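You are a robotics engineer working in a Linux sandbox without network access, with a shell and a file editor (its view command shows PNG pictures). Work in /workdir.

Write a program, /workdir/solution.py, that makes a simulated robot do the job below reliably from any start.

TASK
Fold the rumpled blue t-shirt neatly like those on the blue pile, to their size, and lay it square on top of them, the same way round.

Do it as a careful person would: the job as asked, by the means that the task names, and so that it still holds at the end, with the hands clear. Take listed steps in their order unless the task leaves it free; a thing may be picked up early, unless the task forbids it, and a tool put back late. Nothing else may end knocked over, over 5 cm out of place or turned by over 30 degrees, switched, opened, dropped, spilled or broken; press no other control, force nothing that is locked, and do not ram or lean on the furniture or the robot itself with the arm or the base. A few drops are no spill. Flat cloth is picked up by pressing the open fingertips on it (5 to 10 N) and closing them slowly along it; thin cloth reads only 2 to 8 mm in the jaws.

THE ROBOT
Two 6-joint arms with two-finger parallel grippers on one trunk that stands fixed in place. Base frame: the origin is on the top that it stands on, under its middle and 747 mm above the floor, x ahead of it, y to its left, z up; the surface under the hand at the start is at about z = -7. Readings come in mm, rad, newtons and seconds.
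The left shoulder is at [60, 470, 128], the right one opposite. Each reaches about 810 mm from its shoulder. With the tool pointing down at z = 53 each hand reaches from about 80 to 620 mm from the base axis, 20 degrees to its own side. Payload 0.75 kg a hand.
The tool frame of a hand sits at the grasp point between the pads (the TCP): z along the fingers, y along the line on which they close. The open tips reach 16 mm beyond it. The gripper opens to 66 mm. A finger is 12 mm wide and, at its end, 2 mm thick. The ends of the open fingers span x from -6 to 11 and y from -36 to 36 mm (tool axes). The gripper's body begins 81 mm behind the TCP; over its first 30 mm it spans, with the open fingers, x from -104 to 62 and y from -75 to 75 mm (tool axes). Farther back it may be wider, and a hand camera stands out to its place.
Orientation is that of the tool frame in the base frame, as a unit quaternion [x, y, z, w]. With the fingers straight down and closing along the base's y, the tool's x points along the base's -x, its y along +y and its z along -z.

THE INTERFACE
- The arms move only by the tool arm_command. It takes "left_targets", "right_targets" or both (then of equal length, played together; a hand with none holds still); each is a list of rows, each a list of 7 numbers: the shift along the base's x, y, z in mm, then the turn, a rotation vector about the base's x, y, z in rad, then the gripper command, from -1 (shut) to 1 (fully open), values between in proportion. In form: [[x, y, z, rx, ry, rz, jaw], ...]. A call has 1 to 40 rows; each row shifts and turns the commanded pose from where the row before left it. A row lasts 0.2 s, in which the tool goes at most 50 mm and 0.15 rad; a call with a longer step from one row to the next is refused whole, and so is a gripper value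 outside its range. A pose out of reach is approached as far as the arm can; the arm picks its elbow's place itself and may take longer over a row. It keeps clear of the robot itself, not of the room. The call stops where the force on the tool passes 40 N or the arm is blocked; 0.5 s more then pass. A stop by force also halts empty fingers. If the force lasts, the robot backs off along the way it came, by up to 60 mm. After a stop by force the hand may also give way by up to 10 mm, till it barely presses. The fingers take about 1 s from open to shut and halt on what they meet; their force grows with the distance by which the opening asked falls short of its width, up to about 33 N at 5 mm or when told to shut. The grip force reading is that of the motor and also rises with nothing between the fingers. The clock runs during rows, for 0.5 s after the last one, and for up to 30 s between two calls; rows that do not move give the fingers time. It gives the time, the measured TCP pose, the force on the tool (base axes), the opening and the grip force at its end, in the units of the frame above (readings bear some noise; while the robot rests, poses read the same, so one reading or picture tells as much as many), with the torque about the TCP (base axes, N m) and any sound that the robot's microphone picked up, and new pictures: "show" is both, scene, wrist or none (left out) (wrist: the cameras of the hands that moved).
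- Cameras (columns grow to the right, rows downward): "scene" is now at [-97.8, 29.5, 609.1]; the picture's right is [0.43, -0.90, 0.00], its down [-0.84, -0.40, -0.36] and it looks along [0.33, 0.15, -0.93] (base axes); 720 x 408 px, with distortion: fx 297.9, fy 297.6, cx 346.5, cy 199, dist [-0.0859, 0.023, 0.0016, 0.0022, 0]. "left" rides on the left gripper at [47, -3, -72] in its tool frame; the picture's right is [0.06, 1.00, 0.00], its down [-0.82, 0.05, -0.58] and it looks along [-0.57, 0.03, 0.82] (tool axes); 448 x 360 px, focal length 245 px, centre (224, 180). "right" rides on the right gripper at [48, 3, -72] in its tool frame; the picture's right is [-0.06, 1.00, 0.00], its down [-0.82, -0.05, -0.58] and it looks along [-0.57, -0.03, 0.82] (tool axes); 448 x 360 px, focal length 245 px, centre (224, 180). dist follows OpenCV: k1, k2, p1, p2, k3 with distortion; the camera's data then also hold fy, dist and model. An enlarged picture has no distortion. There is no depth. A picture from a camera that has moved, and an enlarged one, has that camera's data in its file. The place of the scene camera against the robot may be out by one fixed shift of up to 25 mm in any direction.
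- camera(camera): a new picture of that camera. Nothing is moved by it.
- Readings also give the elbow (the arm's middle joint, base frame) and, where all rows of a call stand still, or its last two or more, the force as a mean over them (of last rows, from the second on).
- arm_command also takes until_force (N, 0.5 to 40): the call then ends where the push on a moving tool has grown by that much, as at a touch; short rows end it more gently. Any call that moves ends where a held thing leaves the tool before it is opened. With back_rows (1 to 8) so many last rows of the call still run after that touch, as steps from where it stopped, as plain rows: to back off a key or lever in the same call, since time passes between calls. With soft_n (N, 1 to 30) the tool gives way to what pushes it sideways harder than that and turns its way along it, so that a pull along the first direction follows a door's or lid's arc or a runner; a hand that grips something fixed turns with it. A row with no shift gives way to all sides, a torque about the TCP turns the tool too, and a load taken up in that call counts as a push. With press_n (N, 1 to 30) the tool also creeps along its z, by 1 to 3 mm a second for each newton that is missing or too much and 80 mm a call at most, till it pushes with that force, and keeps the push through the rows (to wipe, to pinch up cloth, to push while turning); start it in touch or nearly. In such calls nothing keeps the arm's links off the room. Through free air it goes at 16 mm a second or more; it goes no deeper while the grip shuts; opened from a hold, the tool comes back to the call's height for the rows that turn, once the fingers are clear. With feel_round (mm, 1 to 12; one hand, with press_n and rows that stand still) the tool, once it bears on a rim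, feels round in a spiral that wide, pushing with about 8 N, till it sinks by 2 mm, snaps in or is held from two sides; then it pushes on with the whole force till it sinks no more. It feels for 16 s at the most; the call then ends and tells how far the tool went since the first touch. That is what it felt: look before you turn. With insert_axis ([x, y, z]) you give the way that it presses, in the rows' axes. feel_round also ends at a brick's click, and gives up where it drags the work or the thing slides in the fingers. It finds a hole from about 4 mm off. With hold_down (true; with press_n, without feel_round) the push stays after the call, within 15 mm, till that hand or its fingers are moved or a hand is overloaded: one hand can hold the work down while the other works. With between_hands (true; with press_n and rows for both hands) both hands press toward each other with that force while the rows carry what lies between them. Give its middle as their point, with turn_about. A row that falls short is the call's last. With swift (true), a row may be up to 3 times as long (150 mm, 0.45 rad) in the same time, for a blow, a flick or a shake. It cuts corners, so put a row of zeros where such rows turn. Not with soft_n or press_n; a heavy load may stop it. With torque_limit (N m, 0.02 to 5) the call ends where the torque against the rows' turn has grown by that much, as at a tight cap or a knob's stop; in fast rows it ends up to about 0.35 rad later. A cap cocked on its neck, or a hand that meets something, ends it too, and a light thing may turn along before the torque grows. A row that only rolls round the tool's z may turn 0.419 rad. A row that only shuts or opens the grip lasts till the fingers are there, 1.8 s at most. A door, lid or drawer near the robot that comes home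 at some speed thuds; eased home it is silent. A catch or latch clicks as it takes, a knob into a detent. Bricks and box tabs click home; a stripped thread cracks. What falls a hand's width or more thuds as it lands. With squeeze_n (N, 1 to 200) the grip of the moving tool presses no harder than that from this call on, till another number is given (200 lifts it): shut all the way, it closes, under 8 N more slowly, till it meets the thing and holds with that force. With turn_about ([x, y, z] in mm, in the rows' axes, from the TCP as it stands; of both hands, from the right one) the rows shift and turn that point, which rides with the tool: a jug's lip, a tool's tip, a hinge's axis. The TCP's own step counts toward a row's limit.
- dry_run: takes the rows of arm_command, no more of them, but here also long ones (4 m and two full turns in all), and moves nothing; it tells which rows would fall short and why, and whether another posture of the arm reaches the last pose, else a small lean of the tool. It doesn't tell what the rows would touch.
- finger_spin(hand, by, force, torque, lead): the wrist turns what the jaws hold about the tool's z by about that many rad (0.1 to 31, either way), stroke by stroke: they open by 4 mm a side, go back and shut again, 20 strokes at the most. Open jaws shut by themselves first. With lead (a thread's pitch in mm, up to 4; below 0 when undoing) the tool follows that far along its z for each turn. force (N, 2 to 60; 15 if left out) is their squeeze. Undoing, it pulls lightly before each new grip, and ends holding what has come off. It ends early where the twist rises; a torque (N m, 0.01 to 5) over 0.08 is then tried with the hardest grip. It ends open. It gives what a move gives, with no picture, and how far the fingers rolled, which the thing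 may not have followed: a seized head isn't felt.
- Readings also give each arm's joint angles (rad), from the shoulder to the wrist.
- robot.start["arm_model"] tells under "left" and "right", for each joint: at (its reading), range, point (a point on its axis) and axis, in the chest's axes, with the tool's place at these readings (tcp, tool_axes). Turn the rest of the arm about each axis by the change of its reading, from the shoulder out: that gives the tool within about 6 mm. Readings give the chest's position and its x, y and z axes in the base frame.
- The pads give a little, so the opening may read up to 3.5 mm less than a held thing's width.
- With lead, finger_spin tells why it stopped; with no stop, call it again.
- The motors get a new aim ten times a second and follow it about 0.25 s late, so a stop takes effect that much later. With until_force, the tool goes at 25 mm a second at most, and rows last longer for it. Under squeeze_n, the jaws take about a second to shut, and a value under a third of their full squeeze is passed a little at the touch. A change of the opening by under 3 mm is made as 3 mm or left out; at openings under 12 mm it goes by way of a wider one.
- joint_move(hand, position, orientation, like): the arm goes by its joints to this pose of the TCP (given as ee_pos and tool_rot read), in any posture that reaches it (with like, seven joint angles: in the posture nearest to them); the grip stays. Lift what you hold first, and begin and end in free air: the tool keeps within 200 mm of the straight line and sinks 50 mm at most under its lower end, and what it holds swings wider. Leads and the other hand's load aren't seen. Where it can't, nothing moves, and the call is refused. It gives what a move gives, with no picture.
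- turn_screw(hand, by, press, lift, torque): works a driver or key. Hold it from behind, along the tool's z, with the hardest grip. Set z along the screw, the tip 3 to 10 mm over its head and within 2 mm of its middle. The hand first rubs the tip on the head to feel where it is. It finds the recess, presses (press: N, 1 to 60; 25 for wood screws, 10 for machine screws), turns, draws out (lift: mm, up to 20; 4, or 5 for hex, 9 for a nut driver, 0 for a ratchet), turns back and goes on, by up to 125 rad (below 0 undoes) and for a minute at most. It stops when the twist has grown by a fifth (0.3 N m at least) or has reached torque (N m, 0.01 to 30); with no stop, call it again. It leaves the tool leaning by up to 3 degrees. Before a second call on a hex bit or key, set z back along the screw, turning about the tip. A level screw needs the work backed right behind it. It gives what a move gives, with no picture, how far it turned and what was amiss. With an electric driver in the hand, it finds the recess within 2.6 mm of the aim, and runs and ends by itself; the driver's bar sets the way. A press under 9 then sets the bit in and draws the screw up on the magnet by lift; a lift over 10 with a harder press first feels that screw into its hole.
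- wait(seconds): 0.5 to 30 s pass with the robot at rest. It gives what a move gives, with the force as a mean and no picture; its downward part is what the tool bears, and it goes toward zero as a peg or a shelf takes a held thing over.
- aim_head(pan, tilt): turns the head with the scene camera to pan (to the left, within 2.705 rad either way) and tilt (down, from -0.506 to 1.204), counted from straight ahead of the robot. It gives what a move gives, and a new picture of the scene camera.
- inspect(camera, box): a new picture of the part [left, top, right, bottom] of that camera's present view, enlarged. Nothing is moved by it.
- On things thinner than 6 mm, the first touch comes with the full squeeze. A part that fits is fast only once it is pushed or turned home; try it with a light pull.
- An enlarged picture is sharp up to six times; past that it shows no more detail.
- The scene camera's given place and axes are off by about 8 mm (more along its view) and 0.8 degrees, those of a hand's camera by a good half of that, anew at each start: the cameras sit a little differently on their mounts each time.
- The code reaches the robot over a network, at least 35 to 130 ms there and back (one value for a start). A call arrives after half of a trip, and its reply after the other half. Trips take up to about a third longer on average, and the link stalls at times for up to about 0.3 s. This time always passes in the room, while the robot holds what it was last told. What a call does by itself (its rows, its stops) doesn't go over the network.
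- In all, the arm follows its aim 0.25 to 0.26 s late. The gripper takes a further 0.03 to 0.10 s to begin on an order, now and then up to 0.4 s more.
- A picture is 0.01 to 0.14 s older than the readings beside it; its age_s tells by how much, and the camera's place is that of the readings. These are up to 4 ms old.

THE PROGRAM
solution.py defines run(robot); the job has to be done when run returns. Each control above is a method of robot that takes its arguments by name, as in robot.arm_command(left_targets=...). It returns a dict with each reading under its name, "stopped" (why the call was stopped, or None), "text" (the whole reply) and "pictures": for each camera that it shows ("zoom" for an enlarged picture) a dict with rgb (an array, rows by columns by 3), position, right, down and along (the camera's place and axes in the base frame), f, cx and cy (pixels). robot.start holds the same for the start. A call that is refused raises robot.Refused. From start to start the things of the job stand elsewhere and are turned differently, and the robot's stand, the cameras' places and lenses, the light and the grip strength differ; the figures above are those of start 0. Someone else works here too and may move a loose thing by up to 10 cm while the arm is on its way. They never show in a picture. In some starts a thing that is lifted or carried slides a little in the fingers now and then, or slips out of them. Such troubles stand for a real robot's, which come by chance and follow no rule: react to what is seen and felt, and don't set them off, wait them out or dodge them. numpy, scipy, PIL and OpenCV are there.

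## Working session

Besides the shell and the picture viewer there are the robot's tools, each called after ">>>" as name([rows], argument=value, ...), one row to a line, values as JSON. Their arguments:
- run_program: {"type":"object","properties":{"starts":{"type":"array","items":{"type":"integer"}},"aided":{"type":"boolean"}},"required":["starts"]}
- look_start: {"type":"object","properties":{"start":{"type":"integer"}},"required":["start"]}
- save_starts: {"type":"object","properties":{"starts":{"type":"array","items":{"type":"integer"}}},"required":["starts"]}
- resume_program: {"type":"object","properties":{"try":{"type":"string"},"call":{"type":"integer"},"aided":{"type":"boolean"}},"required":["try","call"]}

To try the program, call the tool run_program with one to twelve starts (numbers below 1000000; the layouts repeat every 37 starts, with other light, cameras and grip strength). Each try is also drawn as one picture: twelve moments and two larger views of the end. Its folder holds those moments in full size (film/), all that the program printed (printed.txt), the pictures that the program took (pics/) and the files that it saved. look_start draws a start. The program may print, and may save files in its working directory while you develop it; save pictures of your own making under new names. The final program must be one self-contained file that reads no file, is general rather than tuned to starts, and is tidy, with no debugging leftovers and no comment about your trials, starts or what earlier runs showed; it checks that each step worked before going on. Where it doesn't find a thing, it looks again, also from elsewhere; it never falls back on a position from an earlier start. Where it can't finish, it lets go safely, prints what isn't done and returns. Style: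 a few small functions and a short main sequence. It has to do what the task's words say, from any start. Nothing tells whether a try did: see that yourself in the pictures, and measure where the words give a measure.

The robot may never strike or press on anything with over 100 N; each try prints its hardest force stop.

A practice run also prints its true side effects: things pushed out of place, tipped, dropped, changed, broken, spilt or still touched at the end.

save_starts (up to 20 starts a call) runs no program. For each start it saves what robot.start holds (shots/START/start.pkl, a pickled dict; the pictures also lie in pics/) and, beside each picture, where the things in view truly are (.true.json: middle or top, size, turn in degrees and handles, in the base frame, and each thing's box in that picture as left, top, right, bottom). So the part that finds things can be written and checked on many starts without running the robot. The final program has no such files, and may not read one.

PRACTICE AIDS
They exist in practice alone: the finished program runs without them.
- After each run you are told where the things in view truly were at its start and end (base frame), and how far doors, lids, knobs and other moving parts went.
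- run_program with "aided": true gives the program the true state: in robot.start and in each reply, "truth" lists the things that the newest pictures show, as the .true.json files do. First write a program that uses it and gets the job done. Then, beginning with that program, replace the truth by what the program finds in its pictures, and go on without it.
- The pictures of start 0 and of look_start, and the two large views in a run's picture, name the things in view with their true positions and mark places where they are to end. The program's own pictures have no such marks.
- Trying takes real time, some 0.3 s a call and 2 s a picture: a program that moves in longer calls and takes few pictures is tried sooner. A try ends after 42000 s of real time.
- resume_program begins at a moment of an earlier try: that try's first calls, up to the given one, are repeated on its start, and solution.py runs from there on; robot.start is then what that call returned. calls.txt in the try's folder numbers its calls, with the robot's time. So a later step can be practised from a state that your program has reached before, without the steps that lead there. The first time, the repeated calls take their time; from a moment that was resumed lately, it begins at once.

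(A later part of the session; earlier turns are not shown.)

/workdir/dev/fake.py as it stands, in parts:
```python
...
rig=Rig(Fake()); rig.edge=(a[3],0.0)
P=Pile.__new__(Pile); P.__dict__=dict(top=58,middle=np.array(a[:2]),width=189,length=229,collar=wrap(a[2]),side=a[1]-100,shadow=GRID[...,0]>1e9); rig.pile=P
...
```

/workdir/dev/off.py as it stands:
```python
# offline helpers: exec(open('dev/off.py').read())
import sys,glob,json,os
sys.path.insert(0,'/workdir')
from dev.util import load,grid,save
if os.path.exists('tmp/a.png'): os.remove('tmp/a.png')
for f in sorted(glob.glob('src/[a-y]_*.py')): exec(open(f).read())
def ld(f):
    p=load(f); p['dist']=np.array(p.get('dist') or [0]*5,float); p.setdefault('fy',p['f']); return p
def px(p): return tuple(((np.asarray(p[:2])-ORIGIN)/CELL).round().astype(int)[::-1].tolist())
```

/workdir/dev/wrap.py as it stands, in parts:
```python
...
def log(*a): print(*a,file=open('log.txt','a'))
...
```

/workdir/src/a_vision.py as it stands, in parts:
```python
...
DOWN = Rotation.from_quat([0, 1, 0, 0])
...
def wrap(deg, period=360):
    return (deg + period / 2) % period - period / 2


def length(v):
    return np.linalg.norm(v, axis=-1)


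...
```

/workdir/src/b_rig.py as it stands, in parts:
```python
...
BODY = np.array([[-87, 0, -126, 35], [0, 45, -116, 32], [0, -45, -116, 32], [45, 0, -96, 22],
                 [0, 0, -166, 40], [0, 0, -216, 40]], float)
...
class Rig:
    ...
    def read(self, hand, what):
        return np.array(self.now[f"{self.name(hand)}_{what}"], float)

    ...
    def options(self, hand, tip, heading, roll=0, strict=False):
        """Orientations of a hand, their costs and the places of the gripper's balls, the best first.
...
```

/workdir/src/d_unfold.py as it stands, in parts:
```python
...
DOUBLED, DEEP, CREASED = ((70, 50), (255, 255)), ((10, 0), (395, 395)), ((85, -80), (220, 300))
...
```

View /workdir/tmp/a.png

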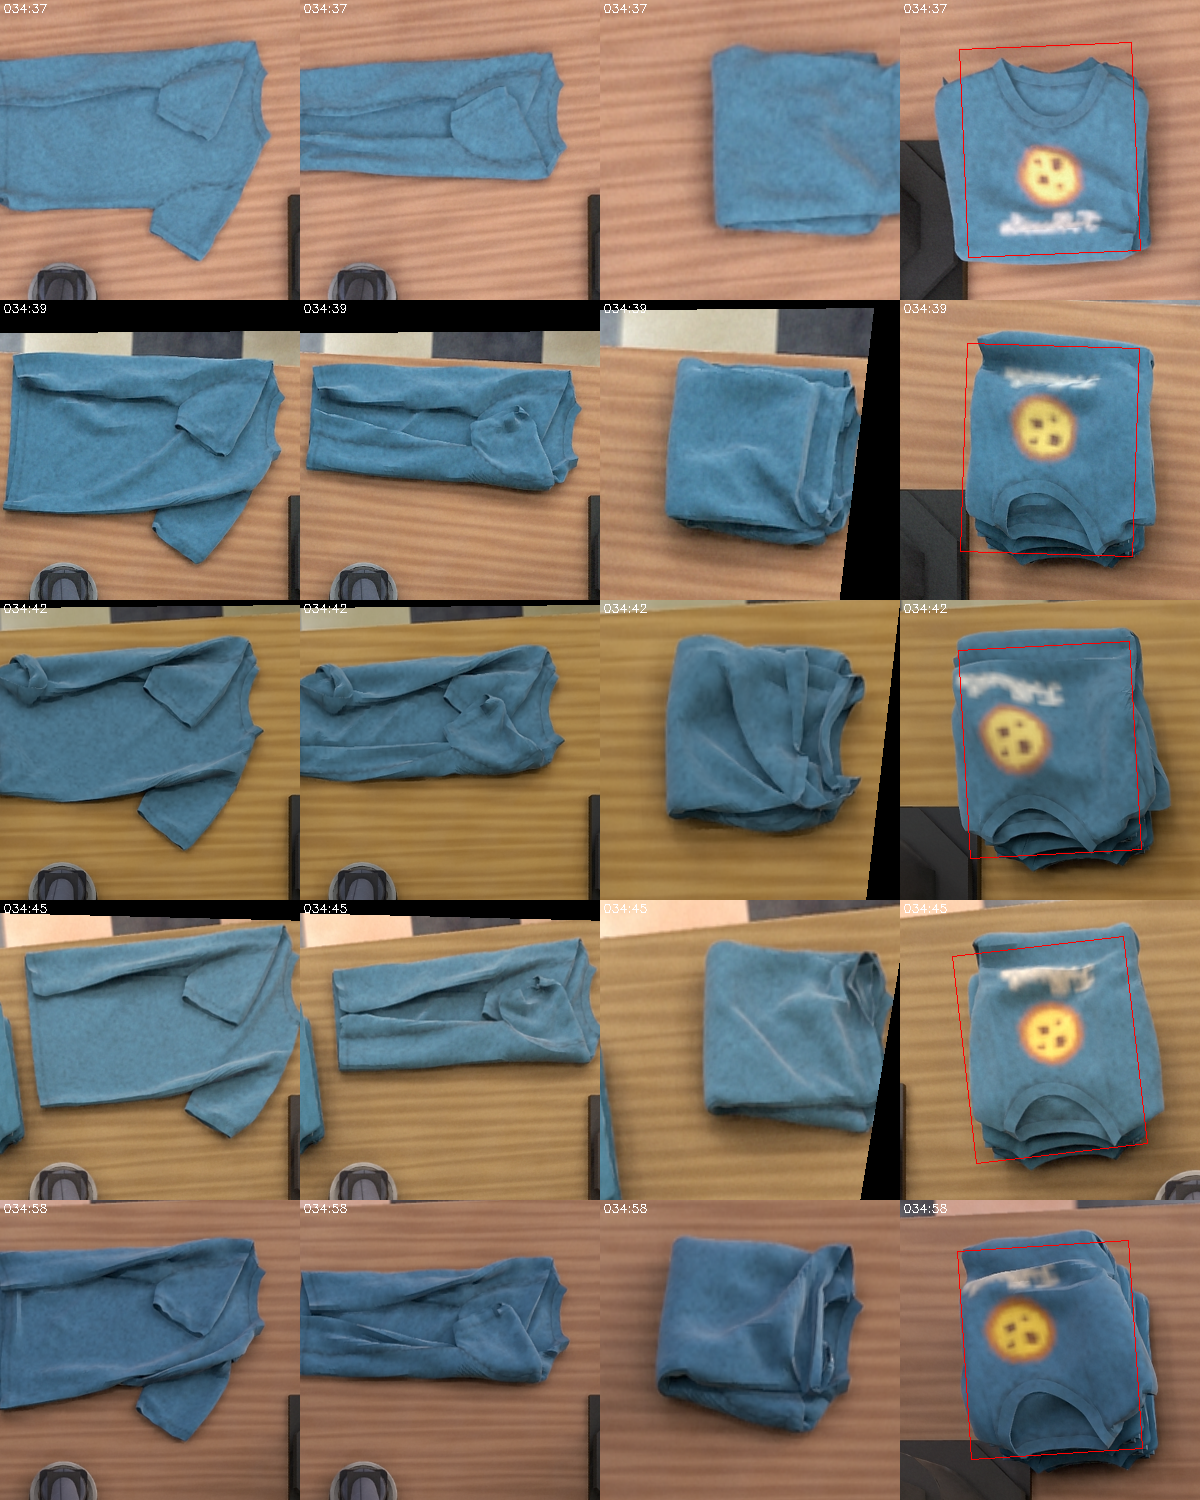

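```bash
cd /workdir && python3 - <<'E'
import re,json,numpy as np
for s in (37,39,45,58):
    ls=open(f'runs/034_start{s}/log.txt').read().split('== fold_half')[1].split('\n')
    o=[]
    for l in ls:
        m=re.search(r' T(\[.*\])',l)
        if m and 'press' not in l[:30]:
            T=np.array(json.loads(m[1])); o.append(l.split()[0].split('.',1)[1].replace('release','rel').replace('pinch','p').replace('move','m')+':%d'%np.linalg.norm(T[0]-T[1]))
    print(s,' '.join(o))
E
f(){ sed 's/ r[0-9]*  / /; s/ F\[[-0-9,]*\]//g; s/^[a-z_]*\.//; s/ t[0-9]*\.[0-9]//' | cut -c1-200; }; for s in 37 58 45; do grep lay_out runs/034_start$s/log.txt | tail -2 | f; done; sed -n '/== fold_half/,$p' runs/034_start37/log.txt | f | grep -v 'press\|rel\|park'
```

```text
37 p.grip:43 p.shift:38 m:48 m:39 m:36 rel.grip:38 rel.m:43 rel.m:45 park.m:46 p.grip:53 p.shift:54 m:112 m:123 m:131 m:137 m:143 m:152 rel.grip:151 rel.m:152 park.m:152
39 p.grip:73 p.shift:70 m:83 m:78 m:80 rel.grip:80 rel.m:78 rel.m:78 park.m:78 p.grip:84 p.shift:83 m:110 m:122 m:120 m:138 m:142 m:146 rel.grip:146 rel.m:145 park.m:145
45 p.grip:64 p.shift:60 m:72 m:73 m:67 rel.grip:64 rel.m:69 rel.m:69 park.m:69 p.grip:74 p.shift:74 m:149 m:164 m:171 m:176 m:169 m:174 rel.grip:173 rel.m:168 park.m:168
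58 p.grip:100 p.shift:93 m:112 m:110 m:110 rel.grip:113 rel.m:120 rel.m:118 park.m:118 p.grip:127 p.shift:127 m:119 m:132 m:150 m:159 m:165 m:171 rel.grip:171 rel.m:172 park.m:172
lay_out.move #121 |l [83,6,310] h-87 t16 g4.2 |r [-69,-327,305] h93 t1 g3.6  T[[90,27,256],[97,20,92],[5,-263,-9],[-51,-287,175],[-54,-366,222]]
lay_out.move #122 |l [371,94,-5] h-87 t30 g4.6 |r [393,-286,1] h92 t31 g3.6  T[[313,104,7],[154,95,3],[70,-226,-3],[262,-242,-3],[313,-319,-6]]
lay_out.move #74 |l [84,5,305] h-87 t18 g2.9 |r [-70,-325,313] h93 t1 g3.2  T[[93,19,115],[84,14,300],[-76,-276,183],[11,-255,5],[-71,-344,223]]
lay_out.move #75 |l [372,96,14] h-87 t30 g2.9 |r [391,-282,4] h93 t31 g3.2  T[[190,110,-2],[370,105,12],[264,-230,17],[99,-202,6],[304,-314,-1]]
lay_out.move #62 |l [91,-57,317] h-84 t31 g4.0 |r [-42,-402,313] h97 t0 g4.0  T[[117,-36,107],[88,-42,288],[-32,-347,182],[37,-332,0],[-27,-426,222]]
lay_out.move #63 |l [376,45,-1] h-83 t31 g4.0 |r [414,-326,-1] h96 t31 g4.4  T[[169,40,-5],[340,55,4],[284,-284,6],[109,-274,-6],[331,-368,-5]]
== fold_half
FOLDED turn 0.8112895910050781 near,far,right,left [ 200.  384. -328.  106.] size 185 434
pinch.grip #144 |l [356,103,-7] h1 t1 g2.8 |r [230,109,-2] h1 t27 g3.1  T[[305,115,15],[264,103,10],[322,-213,12],[245,-222,-4],[293,-302,-8]]
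pinch.shift #145 |l [348,115,-2] h1 t3 g2.7 |r [229,103,8] h1 t27 g3.1  T[[297,118,23],[264,98,18],[325,-207,11],[247,-218,-4],[298,-296,-8]]
move #146 |l [361,107,145] h1 t8 g2.7 |r [231,120,138] h-0 t24 g3.0  T[[313,111,162],[270,103,141],[317,-146,11],[239,-155,-4],[287,-235,-8]]
FOLDED turn 0.8112895910050781 near,far,right,left [ 194.  378. -249.  124.] size 184 373
move #148 |l [351,-186,38] h0 t44 g2.8 |r [222,-192,54] h1 t25 g3.1  T[[303,-203,57],[264,-209,60],[318,-146,5],[239,-155,-5],[287,-235,-8]]
move #149 |l [354,-210,15] h1 t47 g2.8 |r [227,-208,25] h1 t20 g3.1  T[[306,-227,29],[270,-226,29],[321,-148,4],[239,-156,-5],[287,-236,-8]]
FOLDED turn 0.8112895910050781 near,far,right,left [ 191.  382. -263.  -47.] size 191 216
== stack
pinch.grip #159 |l [222,-56,0] h0 t40 g5.7 |r [369,-46,-6] h0 t1 g4.7  T[[323,-236,-8],[270,-243,-3],[328,-133,5],[246,-150,-5],[300,-223,-8]]
pinch.shift #160 |l [219,-45,3] h0 t39 g5.5 |r [364,-52,0] h1 t2 g4.5  T[[305,-234,-8],[251,-236,-3],[319,-133,6],[237,-141,-5],[284,-220,-8]]
move #161 |l [258,311,307] h-85 t39 g5.2 |r [272,170,299] h-87 t58 g4.1  T[[256,216,120],[261,327,100],[263,232,174],[264,264,179],[288,234,114]]
move #162 |l [262,318,258] h-86 t39 g5.2 |r [271,169,261] h-85 t55 g4.1  T[[263,206,78],[259,326,51],[266,231,131],[266,263,138],[282,226,72]]
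move #163 |l [257,320,211] h-85 t39 g5.2 |r [273,166,207] h-86 t48 g4.1  T[[275,205,24],[246,333,10],[272,237,80],[270,272,90],[280,237,20]]
move #164 |l [98,304,129] h-85 t18 g5.2 |r [112,153,128] h-73 t25 g4.1  T[[242,206,58],[242,339,22],[194,229,61],[187,268,62],[253,235,43]]
move #165 |l [63,304,80] h-85 t12 g5.2 |r [76,150,81] h-70 t21 g4.2  T[[235,201,59],[241,342,35],[186,227,61],[176,264,62],[245,228,55]]
OFFSET None
move #167 |l [26,299,69] h-86 t11 g5.2 |r [38,149,69] h-66 t16 g4.2  T[[208,203,62],[211,355,47],[156,228,61],[144,264,62],[215,229,62]]
OFFSET [-19.   1.]
```

```bash
cd /workdir
cat > tmp/t.py <<'E'
import sys; sys.argv=['x','-q']
exec(open('dev/fake.py').read().split('M=[]')[0])
P.middle=np.array([200,300.])
def pair(pl,pr,hls,hrs):
    res=[]
    for hl in hls:
      for hr in hrs:
        (t0,c0,b0),(t1,c1,b1)=rig.options(L,[*pl,0],hl,0,True),rig.options(R,[*pr,0],hr,0,True)
        gaps=length(b0[:,None,:,None]-b1[None,:,None])-BODY[:,3]-BODY[:,3:]
        tot=c0[:,None]+c1+30*np.maximum(20-gaps.min((2,3)),0); i,j=np.unravel_index(tot.argmin(),tot.shape)
        e=lambda q:round(-(q*DOWN.inv()).as_euler('ZXY',degrees=True)[2])
        res.append((round(tot.min()),hl,e(t0[int(i)]),hr,e(t1[int(j)])))
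    res.sort(key=lambda r:r[0]+2*abs(wrap(r[1],180))+2*abs(wrap(r[3],180))); print(pl,pr,res[:3])
H=[-40,-30,-20,-10,0,10,20,30,40]
for x in (350,310):
  for y in (-50,-100,-130,-170): pair([x,y],[x-150,y],H,H)
for y in (40,100): pair([225,y],[355,y],H,H)
pair([200,-110],[350,-110],H,H); pair([200,-150],[350,-150],H,H)
E
python3 tmp/t.py
```

```text
[350, -50] [200, -50] [(22, 0, 12, 0, 27), (16, -10, 9, 0, 24), (22, 0, 12, -10, 27)]
[350, -100] [200, -100] [(52, -20, 24, 0, 39), (38, -30, 21, 0, 33), (31, -40, 18, 0, 30)]
[350, -130] [200, -130] [(45, -40, 27, 0, 33), (67, -30, 30, 0, 42), (45, -40, 27, -10, 33)]
[350, -170] [200, -170] [(65, -40, 39, 0, 33), (65, -40, 39, -10, 33), (65, -40, 39, 10, 33)]
[310, -50] [160, -50] [(8, 0, 0, 0, 18), (8, -10, 0, 0, 18), (8, 0, 0, -10, 18)]
[310, -100] [160, -100] [(35, -20, 18, 0, 33), (58, -10, 24, 0, 42), (24, -30, 15, 0, 27)]
[310, -130] [160, -130] [(56, -30, 27, 0, 39), (42, -40, 24, 0, 33), (89, -20, 30, 0, 48)]
[310, -170] [160, -170] [(60, -40, 36, 0, 33), (60, -40, 36, -10, 33), (60, -40, 36, 10, 33)]
[225, 40] [355, 40] [(23, 0, 30, 0, 6), (23, -10, 30, 0, 6), (23, 0, 30, 10, 6)]
[225, 100] [355, 100] [(50, 0, 39, 30, 21), (72, 0, 48, 20, 24), (49, -10, 39, 30, 21)]
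[200, -110] [350, -110] [(20, 0, 27, 0, 0), (7, -10, 15, 0, -6), (20, 0, 27, -10, 0)]
[200, -150] [350, -150] [(27, -20, 33, 0, 0), (14, -30, 24, 0, 0), (27, -20, 33, -10, 0)]
```

```bash
cd /workdir && ls src dev && wc -l src/* && cat src/b_rig.py
```

```text
dev:
cal.py
e10.py
e11.py
e12.py
e13.py
e14.py
e2.py
e3.py
e4.py
e5.py
e6.py
e7.py
e8.py
e9.py
end.py
fake.py
fit.py
hang.py
j1.py
j2.py
j3.py
j4.py
j5.py
layouts.pkl
lib0.py
lib1.py
mk.py
off.py
pat.py
show.py
sub.py
sum.sh
tops.py
tv.py
util.py
wrap.py
zoom.py

src:
a_vision.py
b_rig.py
c_survey.py
c_z_pattern.py
d_unfold.py
e_fold.py
  171 src/a_vision.py
  216 src/b_rig.py
   66 src/c_survey.py
   47 src/c_z_pattern.py
  133 src/d_unfold.py
  125 src/e_fold.py
  758 total


# ---------------------------------------------------------------- the robot

# Balls (x, y, z from the fingertips in tool axes; radius) that enclose the body of a gripper.
BODY = np.array([[-87, 0, -126, 35], [0, 45, -116, 32], [0, -45, -116, 32], [45, 0, -96, 22],
                 [0, 0, -166, 40], [0, 0, -216, 40]], float)
POLE = np.array([-0.27, 0, 0.96])  # the head's pole leans back from the origin


def off_pole(points):
    return length(points - (points @ POLE)[..., None] * POLE) - 50


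def arm_faults(hand, tip, heading, turns, longest):
    """By how much an arm would pass each of its limits, for several orientations of its hand."""
    across, along = turns.apply([0, 1, 0]), turns.apply([0, 0, 1])
    wrist = tip - SHOULDER[hand] + BODY[-1, 2] * along
    reach, out, bearing = length(wrist), length(wrist[:, :2]), angle(tip - SHOULDER[hand])
    slope = np.arctan2(out, wrist[:, 2]) + np.arccos(np.clip(reach / 600 - 6 / reach, -1, 1))
    forearm = np.c_[wrist[:, :2] * (np.sin(slope) / out)[:, None], np.cos(slope)]
    bend, hinge = np.arccos(np.clip((forearm * along).sum(1), -1, 1)), np.cross(forearm, along)
    twist = np.degrees(np.arctan2((np.cross(hinge, across) * along).sum(1), (hinge * across).sum(1)))
    twist = wrap(bearing - heading) + wrap(twist - bearing + heading)
    clearance = off_pole((SHOULDER[hand] + wrist)[:, None] - forearm[:, None] * np.c_[0:180:30]).min(1)
    return [reach - longest, 100 - wrist[:, :2] @ unit(bearing), 200 * (bend - 2.1), np.abs(twist) - 170, 38 - clearance]


class Rig:
    """The robot and what it knows of the room, in the work frame."""

    def __init__(self, robot):
        self.robot, self.now = robot, dict(robot.start)
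        self.mirror = np.ones(3)
        self.opening, self.pitch = {L: 40, R: 40}, {L: 0, R: 0}
        self.error = np.zeros(6)
        self.blue = 0.33
        self.table, self.edge, self.pile = -4.0, (1000.0, 0.0), None
        self.scene = None

    def name(self, hand):
        return hand if self.mirror[1] > 0 else HANDS[hand == L]

    def read(self, hand, what):
        return np.array(self.now[f"{self.name(hand)}_{what}"], float)

    def rot(self, hand):
        return Rotation.from_quat(self.read(hand, "tool_rot") * np.r_[self.mirror * self.mirror[1], 1])

    def tip(self, hand):
        return self.read(hand, "ee_pos") * self.mirror + self.rot(hand).apply(TIP)

    def heading(self, hand):
        return wrap(angle(self.rot(hand).apply([0, 1, 0])) - 90)

    def span(self):
        return length(self.tip(L) - self.tip(R))

    def holds(self, hand):
        return 0.15 < self.read(hand, "finger_gap") < 25

    def room(self, point):
        """Distance of a point from the table's far edge."""
        point = np.asarray(point)
        return self.edge[0] + self.edge[1] * point[..., 1] - point[..., 0]

    # -- looking

    def camera(self, picture):
        cam = {k: np.asarray(picture[k], float) for k in ("position", "right", "down", "along", "f", "cx", "cy")}
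        dist = picture.get("dist")
        cam.update(rgb=picture["rgb"], fy=picture.get("fy", cam["f"]),
                   dist=np.zeros(5) if dist is None else np.array(dist, float))
        cam = remounted(cam, self.error)
        return dict(cam, **{k: cam[k] * self.mirror for k in ("position", "right", "down", "along")})

    def aim(self, tilt):
        self.now.update(self.robot.aim_head(pan=0.0, tilt=tilt))
        self.scene = self.now["pictures"]["scene"]
        return self.camera(self.scene)

    def look(self, points, tilt=1.15):
        """An enlarged picture of the scene camera that takes in the points."""
        if abs(self.now["head pan, tilt"][1] - tilt) > 0.03:
            self.aim(tilt)
        pixels = project(self.camera(self.scene), points).reshape(-1, 2)
        size = self.scene["rgb"].shape[1::-1]
        box = [*np.maximum(pixels.min(0), 0), *np.minimum(pixels.max(0), size)]
        return self.camera(self.robot.inspect(camera="scene", box=[int(v) for v in box])["pictures"]["zoom"])

    # -- planning

    def options(self, hand, tip, heading, roll=0, strict=False):
        """Orientations of a hand, their costs and the places of the gripper's balls, the best first.

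        The hand closes across its heading, pitches along it and rolls about it (fingers to its left).
        """
        pitches, rolls = (a.ravel() for a in np.meshgrid(np.r_[-72:91:3], roll if strict else np.r_[-70:71:5]))
        turns = Rotation.from_euler("ZXY", np.c_[np.full(len(rolls), heading), rolls, -pitches], degrees=True) * DOWN
        balls = np.asarray(tip, float) + np.einsum("nij,kj->nki", turns.as_matrix(), BODY[:, :3])
        gaps = [balls[..., 2] - 5, off_pole(balls), length(np.maximum(balls - SHOULDER[hand], [-np.inf, -np.inf, 0])) - 100]
        if self.edge[0] > 540:
            gaps.append(self.room(balls) - 10)
        if self.pile is not None:
            gaps.append(np.hypot(self.pile.distance(balls[..., :2]), np.maximum(balls[..., 2] - self.pile.top, 0)) - 8)
        faults = [(BODY[:, 3] - gap).max(1) for gap in gaps] + arm_faults(hand, tip, heading, turns, 585 - 0.07 * tip[2])
        costs = ((pitches - self.pitch[hand]) ** 2 + 3 * (rolls - roll) ** 2) / 40 + 30 * np.max(faults, axis=0).clip(0)
        best = np.argsort(costs)[:150]
        return turns[best], costs[best], balls[best]

    def poses(self, stage):
        """The poses for a stage, which gives a place and a heading for each hand, with the hands apart."""
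        turns, costs, balls = zip(*[self.options(h, *goal) for h, goal in stage.items()])
        best = [0] * len(stage)
        if len(stage) == 2 and length(balls[0][0, 0] - balls[1][0, 0]) < 400:
            gaps = length(balls[0][:, None, :, None] - balls[1][None, :, None]) - BODY[:, 3] - BODY[:, 3:]
            total = costs[0][:, None] + costs[1] + 30 * np.maximum(20 - gaps.min((2, 3)), 0)
            best = np.unravel_index(total.argmin(), total.shape)
        return {h: (np.asarray(stage[h][0], float), t[int(i)]) for h, t, i in zip(stage, turns, best)}

    def stance(self, hand, point, headings):
        """The heading nearest to one of the given ones in which a hand can pinch at a point."""
        bearing = angle(point - SHOULDER[hand][:2])
        found = []
        for off in range(-90, 90, 10):
            for heading in np.add(headings, off):
                twist = abs(wrap(heading - bearing))
                cost = self.options(hand, [*point, self.table], heading, 0, True)[1][0]
                found.append((0.4 * cost + abs(off) + 0.1 * twist + 5 * max(twist - 140, 0), wrap(heading)))
        cost, heading = min(found)
        if cost > 250:
            raise Setback("a place to be pinched is out of reach")
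        return heading

    # -- moving

    def play(self, rows, **options):
        jaws = {h: float(np.clip(self.opening[h] / 33 - 1, -1, 1)) for h in rows}
        flip = np.r_[self.mirror, self.mirror * self.mirror[1]]
        targets = {f"{self.name(h)}_targets": [[*map(float, flip * r), jaws[h]] for r in rows[h]] for h in rows}
        self.now.update(self.robot.arm_command(**targets, **options))

    def follow(self, poses, step=45):
        """Take the fingertips along straight lines through the poses, leaving out one that is beyond reach."""
        state = {h: (self.tip(h), self.rot(h)) for h in poses[0]}
        held = [h for h in state if self.opening[h] == 0 and self.holds(h)]
        rows = {h: [] for h in state}
        for pose in poses:
            legs = {h: (p - state[h][0], (r * state[h][1].inv()).as_rotvec()) for h, (p, r) in pose.items()}
            count = int(max(max(length(v) / step, length(w) / 0.14) for v, w in legs.values())) + 1
            for h, (shift, turn) in legs.items():
                for _ in range(count):
                    p, r = state[h]
                    state[h] = p + shift / count, Rotation.from_rotvec(turn / count) * r
                    rows[h].append([*(shift / count + r.apply(TIP) - state[h][1].apply(TIP)), *(turn / count)])
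        for i in range(0, len(rows[h]), 40):
            self.play({h: r[i:i + 40] for h, r in rows.items()})
            if not all(self.holds(h) for h in held):
                raise Setback("the shirt slipped out of the fingers")
            if self.now["stopped"]:
                break
        off = [max(length(self.tip(h) - pose[h][0]) for h in pose) for pose in poses]
        if off[-1] > 50:
            if self.now["stopped"] or len(poses) == 1:
                raise Setback("an arm did not get to its place")
            self.follow(poses[min(np.argmin(off) + 1, len(poses) - 1):], step)

    def move(self, *stages, **options):
        self.follow([self.poses(stage) for stage in stages], **options)

    def shift(self, shifts, **options):
        self.follow([{h: (self.tip(h) + v, self.rot(h)) for h, v in shifts.items()}], **options)

    def grip(self, hands, opening, rows=1, **options):
        self.opening.update(dict.fromkeys(hands, opening))
        self.play({h: np.zeros((rows, 6)) for h in hands}, **options)

    def press(self, places, opening, force, level, lean=0, toward=0):
        """Set the fingertips down at a point and a heading for each hand; gives the height they reach."""
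        def above(z):
            return {h: ([*point, level + z], heading, lean * unit(toward - heading)[1], True)
                    for h, (point, heading) in places.items()}
        self.opening.update(dict.fromkeys(places, opening))
        self.move(above(110), above(45))
        self.move(above(8), step=20)
        for _ in range(9):
            before = np.array([self.tip(h)[2] for h in places])
            self.grip(places, opening, 5, press_n=force)
            heights = np.array([self.tip(h)[2] for h in places])
            if max(before - heights) < force:
                return heights.min()
        raise Setback("the fingers found no surface")

    def pinch(self, places, **leaning):
        """Pinch up the cloth, trying again more widely with a hand that comes up empty."""
        empty = places
        for opening in (40, 54, 66):
            self.table = (self.table + self.press(empty, opening, 8, self.table, **leaning) - 1) / 2
            self.grip(empty, 0)
            empty = {h: place for h, place in places.items() if not self.holds(h)}
            if not empty:
                return self.shift(dict.fromkeys(places, [0, 0, 35]))
        raise Setback("the fingers did not catch the cloth")

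    def release(self, hands, brush=None):
        """Let go and back off along the fingers, after brushing the pinched cloth over in a direction."""
        self.grip(hands, 26)
        if brush is not None:
            self.move({h: (self.tip(h) + [*(25 * unit(brush)), 5], self.heading(h)) for h in hands}, step=15)
        self.move({h: (self.tip(h) + [0, 0, 50] - self.rot(h).apply([0, 0, 45]), self.heading(h)) for h in hands}, step=30)
        self.pitch = {L: 0, R: 0}

    def park(self, hands=HANDS):
        """Move up and out of the camera's way."""
        self.move({h: (np.maximum(self.tip(h), [-np.inf, -np.inf, 150]), self.heading(h)) for h in hands},
                  {h: ([300, 480 * OUT[h], 240], -45 * OUT[h]) for h in hands})
```

```bash
cd /workdir && cat src/e_fold.py src/c_z_pattern.py
```

```text
# ---------------------------------------------------------------- folding and stacking

# The sides are folded in a little farther toward the hem, so that they stay shut while the shirt hangs.
TAPER = 90 - angle(SEAM - WAIST)


class Folded:
    """The partly folded shirt, in a frame that is turned with it: its outline and its bounds."""

    def __init__(self, rig, thick, turn=None):
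        _, mask = shirt_view(rig, thick)
        points, edge = GRID[mask], outline(mask)
        if turn is None:
            turns = np.r_[-30:30:0.5]
            ahead = edge @ unit(turns)
            turn = turns[np.exp(-((ahead - np.percentile(ahead, 92, axis=0)) / 5) ** 2).sum(0).argmax()] - TAPER
        self.turn, self.points, self.edge = turn, turned(points, -turn), turned(edge, -turn)
        (self.near, self.right), (self.far, self.left) = np.percentile(self.points, [1, 99], axis=0) + [[-2], [2]]
        self.right = self.edge[:, 1].min()

    def place(self, x, y):
        return turned([x, y], self.turn)

    def sides(self, y):
        """Where the near and the far side lie around a y."""
        return np.percentile(self.points[np.abs(self.points[:, 1] - y) < 35, 0], [1, 99]) + [-2, 2]

    def end_grips(self, far_hand, bite, inset):
        """Places for pinching the two corners of the left end."""
        near, far = self.sides(self.left - 30)
        grips = {}
        for hand in HANDS:
            x = far - inset if hand == far_hand else near + inset
            y = self.edge[np.abs(self.edge[:, 0] - x) < 6, 1].max()
            grips[hand] = self.place(x, y + 20 - bite), self.turn
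        return grips


def carried(grips, shifts, heights, lean=0, toward=0):
    """The stage with the hands shifted from their grips, and their fingers leaning toward a direction."""
    shifts, heights = np.broadcast_to(shifts, (2, 2)), np.broadcast_to(heights, 2)
    return {h: ([*(grips[h][0] + v), z], grips[h][1], lean * unit(toward - grips[h][1])[1])
            for h, v, z in zip(HANDS, shifts, heights)}


def fold_side(rig):
    """Pull the near sleeve flat and fold the near side in to the width of the pile."""
    shirt = Folded(rig, 8)
    tips = np.array([shirt.edge[np.argmax(shirt.edge @ [-1, 1])] - [0, 16],
                     shirt.edge[np.argmax(shirt.edge @ [-1, -0.4])]])
    grips = {h: nip(rig, h, shirt.place(*tip), shirt.turn + 180) for h, tip in zip(HANDS, tips)}
    rig.pinch(grips)
    flat = [shirt.far - FOLD[0] - SLEEVE[0] + 10, shirt.right + NECK[1] - SLEEVE[1] - 5]
    pull = np.clip(flat - tips[1], [-50, -35], 0)
    grips[R] = grips[R][0] + shirt.place(*pull), grips[R][1] - 0.4 * pull[1]
    widths = rig.pile.width - np.array([28, 0])
    ways = 2 * ([shirt.sides(y)[1] - x for x, y in tips] - widths - [0, pull[0]]) - [25, 30]

    def stage(part):
        return carried(grips, np.outer(part * ways, unit(shirt.turn)),
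                       rig.table + 14 + (15 + 0.3 * ways) * np.sin(np.pi * part), 30 * part, shirt.turn + 180)
    rig.move(stage(0), step=15)
    ways += 2 * np.clip(Folded(rig, 8, shirt.turn).far - shirt.far, -30, 0)
    rig.move(*map(stage, np.linspace(0.2, 1, 5)), step=25)
    now = Folded(rig, 8)
    ways += np.clip(2 * ([np.ptp(now.sides(y)) for y in (now.left - 30, now.right + 100)] - widths), 0, 60)
    rig.move(stage(1), step=15)
    rig.release(HANDS)
    rig.park()


def fold_half(rig):
    """Draw the strip within reach of both hands and fold its hem up, to the length of the pile."""
    strip = Folded(rig, 10)
    grips = strip.end_grips(L, 26, 15)
    rig.pinch(grips)
    fold = min(rig.pile.side - 60, 50 if abs(rig.pile.collar) > 90 else 0)
    draw = max(fold - strip.place(strip.near, strip.right + rig.pile.length)[1], 0)

    def stage(x, y, z):
        return carried(grips, strip.place(x, y), rig.table + z)
    rig.move(stage(0, -40, 110), stage(0, draw - 85, 150), step=25)
    now = Folded(rig, 10, strip.turn)
    drift = np.clip(now.sides(now.right + 60)[0] - strip.sides(strip.right + 60)[0], -25, 25)
    draw += np.clip(now.right - strip.right - draw, -25, 25)
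    upper = strip.left - strip.right - rig.pile.length - 5
    rig.move(stage(drift / 2, draw - upper, 150), stage(drift, draw - 1.6 * upper, 100),
             stage(drift, draw - 2 * upper + 15, 40), step=25)
    rig.move(stage(drift, draw - 2 * upper, 24), step=10)
    rig.release(HANDS, strip.turn - 90)
    rig.park()
    return Folded(rig, 16, strip.turn)


def stack(rig, shirt):
    """Lift the folded shirt by its fold and draw it over the pile till its print lies above theirs."""
    pile = rig.pile = Pile(rig, rig.pile.top)
    swing = wrap(pile.collar - shirt.turn - 90)
    far, near = HANDS if swing > 0 else HANDS[::-1]
    grips = shirt.end_grips(far, 26, 20)
    rig.pitch[near] = 40
    rig.pinch(grips, lean=10 * (swing > 0), toward=shirt.turn - 90)
    half = (grips[far][0] - grips[near][0]) @ unit(shirt.turn) / 2
    clear = (grips[L][0] + grips[R][0]) / 2 + shirt.place(0, -20)

    def stage(place, z, part=1):
        heading = shirt.turn + part * swing
        points = {far: place + half * unit(heading), near: place - half * unit(heading)}
        bearings = {h: angle(points[h] - SHOULDER[h][:2]) for h in HANDS}
        return {h: ([*points[h], pile.top + z], np.clip(heading, b - 158, b + 158)) for h, b in bearings.items()}

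    def over(back, z, aside=0):
        return stage(pile.middle + turned([back + 10 - pile.length / 2, aside], pile.collar), z)
    rig.move(stage(clear, 90, 0), stage(clear, 200, 0), stage([220, 80], 245, 0.6), over(240, 235), step=30)
    rig.move(over(240, 205), step=12)
    rig.move(over(240, 160), step=15)
    rig.move(over(160, 152), over(115, 120), over(78, 75), step=20)
    rig.move(over(42, 30), step=15)
    offset = pile.offset(rig)
    along, across = np.clip([30, 0] if offset is None else offset, [10, -12], [45, 12])
    rig.move(over(35 - along, 16, -across), step=8)
    rig.release(HANDS)
    rig.park()


# A flat shirt: u across from its middle, v up from its hem. Its sides are folded in along u = +-FOLD.
HEM, CUFF, SLEEVE, FOLD, NECK = np.array([[152, 0], [205, 246], [253, 327], [95, 411], [54, 432]], float)
HALF = np.array([HEM, [162, 259], CUFF, SLEEVE, [150, 384], FOLD, NECK, [25, 424]])
WAIST, SEAM = np.array([[88, 20], [105, 382]], float)  # where the fold line is pinched
PATTERN = np.r_[HALF, HALF[::-1] * [-1, 1]]
RIM = np.concatenate([np.linspace(a, b, int(length(b - a) / 5), endpoint=False)
                      for a, b in zip(PATTERN, np.roll(PATTERN, -1, 0))])


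class Shirt:
    """The flat pattern, matched to the part of the shirt that lies on the table in front of the hands."""

    def __init__(self, view, mask, flat):
        self.flat, self.face_up = flat, printed(view, mask).sum() * CELL ** 2 > 100
        self.area = (mask & flat).sum() * CELL ** 2
        self.depth = CELL * (ndimage.distance_transform_edt(mask) - ndimage.distance_transform_edt(~mask))
        votes = cv2.resize(np.float32(flat * (2.0 * mask - 1)), None, fx=0.25, fy=0.25, interpolation=cv2.INTER_AREA)
        cell, middle, found = 4 * CELL, np.array([0, 220]), []
        for turn in range(-180, 180, 3):
            shape = turned(PATTERN - middle, turn)[:, ::-1] / cell + 40
            stencil = cv2.fillPoly(np.zeros((81, 81), np.float32), [np.int32(shape * 8)], 1, shift=3)
            score = cv2.filter2D(votes, -1, stencil, borderType=cv2.BORDER_CONSTANT)
            best = ORIGIN + cell * (np.array(np.unravel_index(score.argmax(), score.shape)) + 0.4)
            found.append((score.max() / votes.clip(0).sum(), *(best - turned(middle, turn)), turn))
        self.match, *pose = max(found)
        self.pose, self.misfit = self.refine(np.array(pose), np.ones(len(RIM)))

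    def refine(self, start, weights):
        """The pose that best lays the weighted rim on the outline, and how far off it still is."""
        def read(field, pose):
            cells = (pose[:2] + turned(RIM, pose[2]) - ORIGIN) / CELL
            return ndimage.map_coordinates(field, cells.T, order=1, output=float)
        weights = weights * read(self.flat, start)
        pose = least_squares(lambda p: np.r_[weights * read(self.depth, p), 0.1 * (p - start)], start,
                             loss="soft_l1", f_scale=3).x
        return pose, np.abs(read(self.depth, pose)) @ weights / max(weights.sum(), 1e-6)

    def find(self, point):
        """Where a point of the pattern lies, how the cloth is turned there, and the misfit around it."""
        pose, misfit = self.refine(self.pose, np.exp(-(length(RIM - point) / 130) ** 2))
        return pose[:2] + turned(point, pose[2]), pose[2], misfit

    def spot(self, place):
        """The point of the pattern that lies at a place."""
        return turned(place - self.pose[:2], -self.pose[2])
```

```bash
cd /workdir && cat src/d_unfold.py dev/j4.py
```

```text
# ---------------------------------------------------------------- opening the shirt out

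# Pairs of points for the left and the right hand. Laying the shirt out by one pair bares an earlier one.
HOLDS = [(WAIST, SEAM), (HEM, SEAM), (HEM, SLEEVE * [-1, 1]), (SLEEVE, SLEEVE * [-1, 1])]

# Ways in which the shirt hangs: the x at which each hand begins to lay it down, and how deep it hangs there.
# Held across its middle it hangs doubled, and held by a side it lands with that side folded in.
DOUBLED, DEEP, CREASED = ((70, 50), (255, 255)), ((10, 0), (395, 395)), ((85, -80), (220, 300))


def nip(rig, hand, tip, outward, bite=24):
    """The place for a pinch that takes so much of an edge or corner, with one finger outside it."""
    point = tip - (bite - 20) * unit(outward)
    return point, rig.stance(hand, point, [outward + 90, outward - 90])


def take_tip(rig, hand, toward=None):
    """Pinch the shirt's sharpest tip, or the one that lies farthest in a direction."""
    _, mask = shirt_view(rig)
    tips = corners(mask, 45 if toward is None else 25)
    if toward is not None:
        tips.sort(key=lambda c: -c[0] @ unit(toward))
    for tip, outward in tips:
        try:
            place = nip(rig, hand, tip, outward)
        except Setback:
            continue
        if rig.room(tip) > 20:
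            return rig.pinch({hand: place})
    raise Setback("no tip of the shirt is within reach")


def trail(rig):
    """Let the shirt hang from the right hand and lay it out toward the right, lowest point first."""
    here = rig.tip(R)
    x, y = np.clip(rig.edge[0] - 160, 170, 240), min(rig.pile.side - 60, 60)
    rig.move({R: ([(here[0] + x) / 2, here[1], 250], rig.heading(R))}, {R: ([x, y - 80, 450], 70)}, {R: ([x, y, 520], 70)})
    rig.grip([R], 0, 4)
    rig.move(*[{R: ([x, y - gone, z], 75)} for gone, z in ((0, 470), (140, 350), (270, 230))],
             {R: ([240, y - 480, 25], 90)}, step=32)


def lay_out(rig, span, hang):
    """Hang the shirt from both hands and lay it out away from the robot, along the table's far edge."""
    firsts, depths = hang
    away = -angle([1, rig.edge[1]])
    y = turned(rig.pile.middle, -away)[1] - rig.pile.width / 2
    y = {CREASED: min(y - 45, 70), DOUBLED: min(y + 20, 170), DEEP: span - 320}[hang]
    last = min(rig.edge[0] - 18, 380 if hang == CREASED else 430)

    def stage(xs, z, lean=0, aside=0):
        breadth = np.sqrt(max(span ** 2 - (xs[0] - xs[1]) ** 2, 150 ** 2))
        left, right = turned(np.c_[xs, y - span - aside + np.array([breadth, 0])], away)
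        out = right - SHOULDER[R][:2]
        push = out * max(115 / length(out) - 1, 0)
        high = max(rig.table + z, rig.pile.top + 50 - 4 * rig.pile.distance(left + push))
        return {L: ([*(left + push), high], away - 90, -lean), R: ([*(right + push), rig.table + z], away + 90, lean)}

    def ahead(z, first, depth):
        wiped = np.clip(last - 1.1 * (depth - 23), first + 35, first + 90)
        return np.interp(z, [max(depth - 15 - (last - wiped) / 1.1, 8), depth - 15, depth + 15], [last, wiped, first])

    def laying(z):
        aside = np.interp(depths[1] - z, [0, 100], [25, 0]) * (hang == CREASED)
        return stage([ahead(z, *side) for side in zip(firsts, depths)], z, 30 * max(1 - z / 280, 0), aside)
    rig.move({h: (np.maximum(rig.tip(h), [130, -np.inf, 170]), rig.heading(h)) for h in HANDS},
             stage([200, 200], min(depths[1] + 60, 420)), laying(min(depths[1] + 50, 420)), step=38)
    rig.move(laying(depths[1] + 15), step=8)
    rig.move(*map(laying, np.linspace(depths[1] - 15, 8, 8)), step=32)


def laid_shirt(rig):
    """The shirt as it lies in front of the hands that have laid it out."""
    view, mask = shirt_view(rig)
    ahead = (GRID - rig.tip(R)[:2]) @ unit(-angle([1, rig.edge[1]]))
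    return Shirt(view, mask, (ahead < -50) & ~rig.pile.shadow & np.isfinite(view[..., 0]))


def grip_at(rig, shirt, hand, point):
    """The place for a pinch at a point of the pattern, which has to lie flat and bare."""
    place, turn, misfit = shirt.find(point)
    if misfit > 9 or place[0] > rig.tip(hand)[0] - 90:
        raise Setback("the shirt does not lie open")
    if abs(point[0]) < HEM[0]:
        return place, rig.stance(hand, place, [turn + 90 * OUT[hand]])
    tip, outward = min(corners(shirt.depth > 0, 25), key=lambda c: length(c[0] - place))
    return nip(rig, hand, tip, outward)


def next_hold(rig, shirt):
    """The best pair of points to hold next, and the pinches that it takes; None if there is none."""
    spots = {h: shirt.spot(rig.tip(h)[:2]) for h in HANDS}
    if shirt.match < 0.85 or abs(spots[L][0]) < 50 or shirt.area < 25000:
        return None
    for pair in [np.multiply(pair, [side, 1]) for pair in HOLDS for side in (1, -1)]:
        fresh = [(h, p) for h, p in zip(HANDS, pair)
                 if abs(p[0]) < HEM[0] or length(spots[h] - p * [1, 0.8]) > 100]
        try:
            if fresh:
                return pair, {h: grip_at(rig, shirt, h, p) for h, p in fresh}
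        except Setback:
            continue
    return None


def open_out(rig):
    """From any state, try to lay the shirt out face down with its far side folded in."""
    take_tip(rig, R)
    trail(rig)
    take_tip(rig, L, 90)
    span, hang, done = rig.span() + 20, DOUBLED, False
    for _ in range(STEPS):
        lay_out(rig, span, hang)
        if done:
            rig.release(HANDS)
            return rig.park()
        shirt = laid_shirt(rig)
        hold = next_hold(rig, shirt)
        if hold is None:
            hand, hang = (R, DOUBLED) if hang == DEEP else (L, DEEP)
            rig.release([hand])
            take_tip(rig, hand, 180)
            span = rig.span() + 50 * (hand == R)
            continue
        (left, right), places = hold
        rig.release(places)
        rig.pinch(places)
        span = length(left - right) + 8 - 22 * sum(abs(p[0]) >= HEM[0] for p in (left, right))
        hang = CREASED if right[1] == SEAM[1] else DOUBLED
        done = left[1] == WAIST[1] and shirt.face_up
    raise Setback("the shirt does not lie open")
STEPS=8
def job(rig):
    if rig.pile is None: survey(rig)
    open_out(rig)
    log('== fold_side'); fold_side(rig)
    log('== fold_half'); p=fold_half(rig)
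    log('== stack'); stack(rig,p)
    rig.pile.offset(rig)
```

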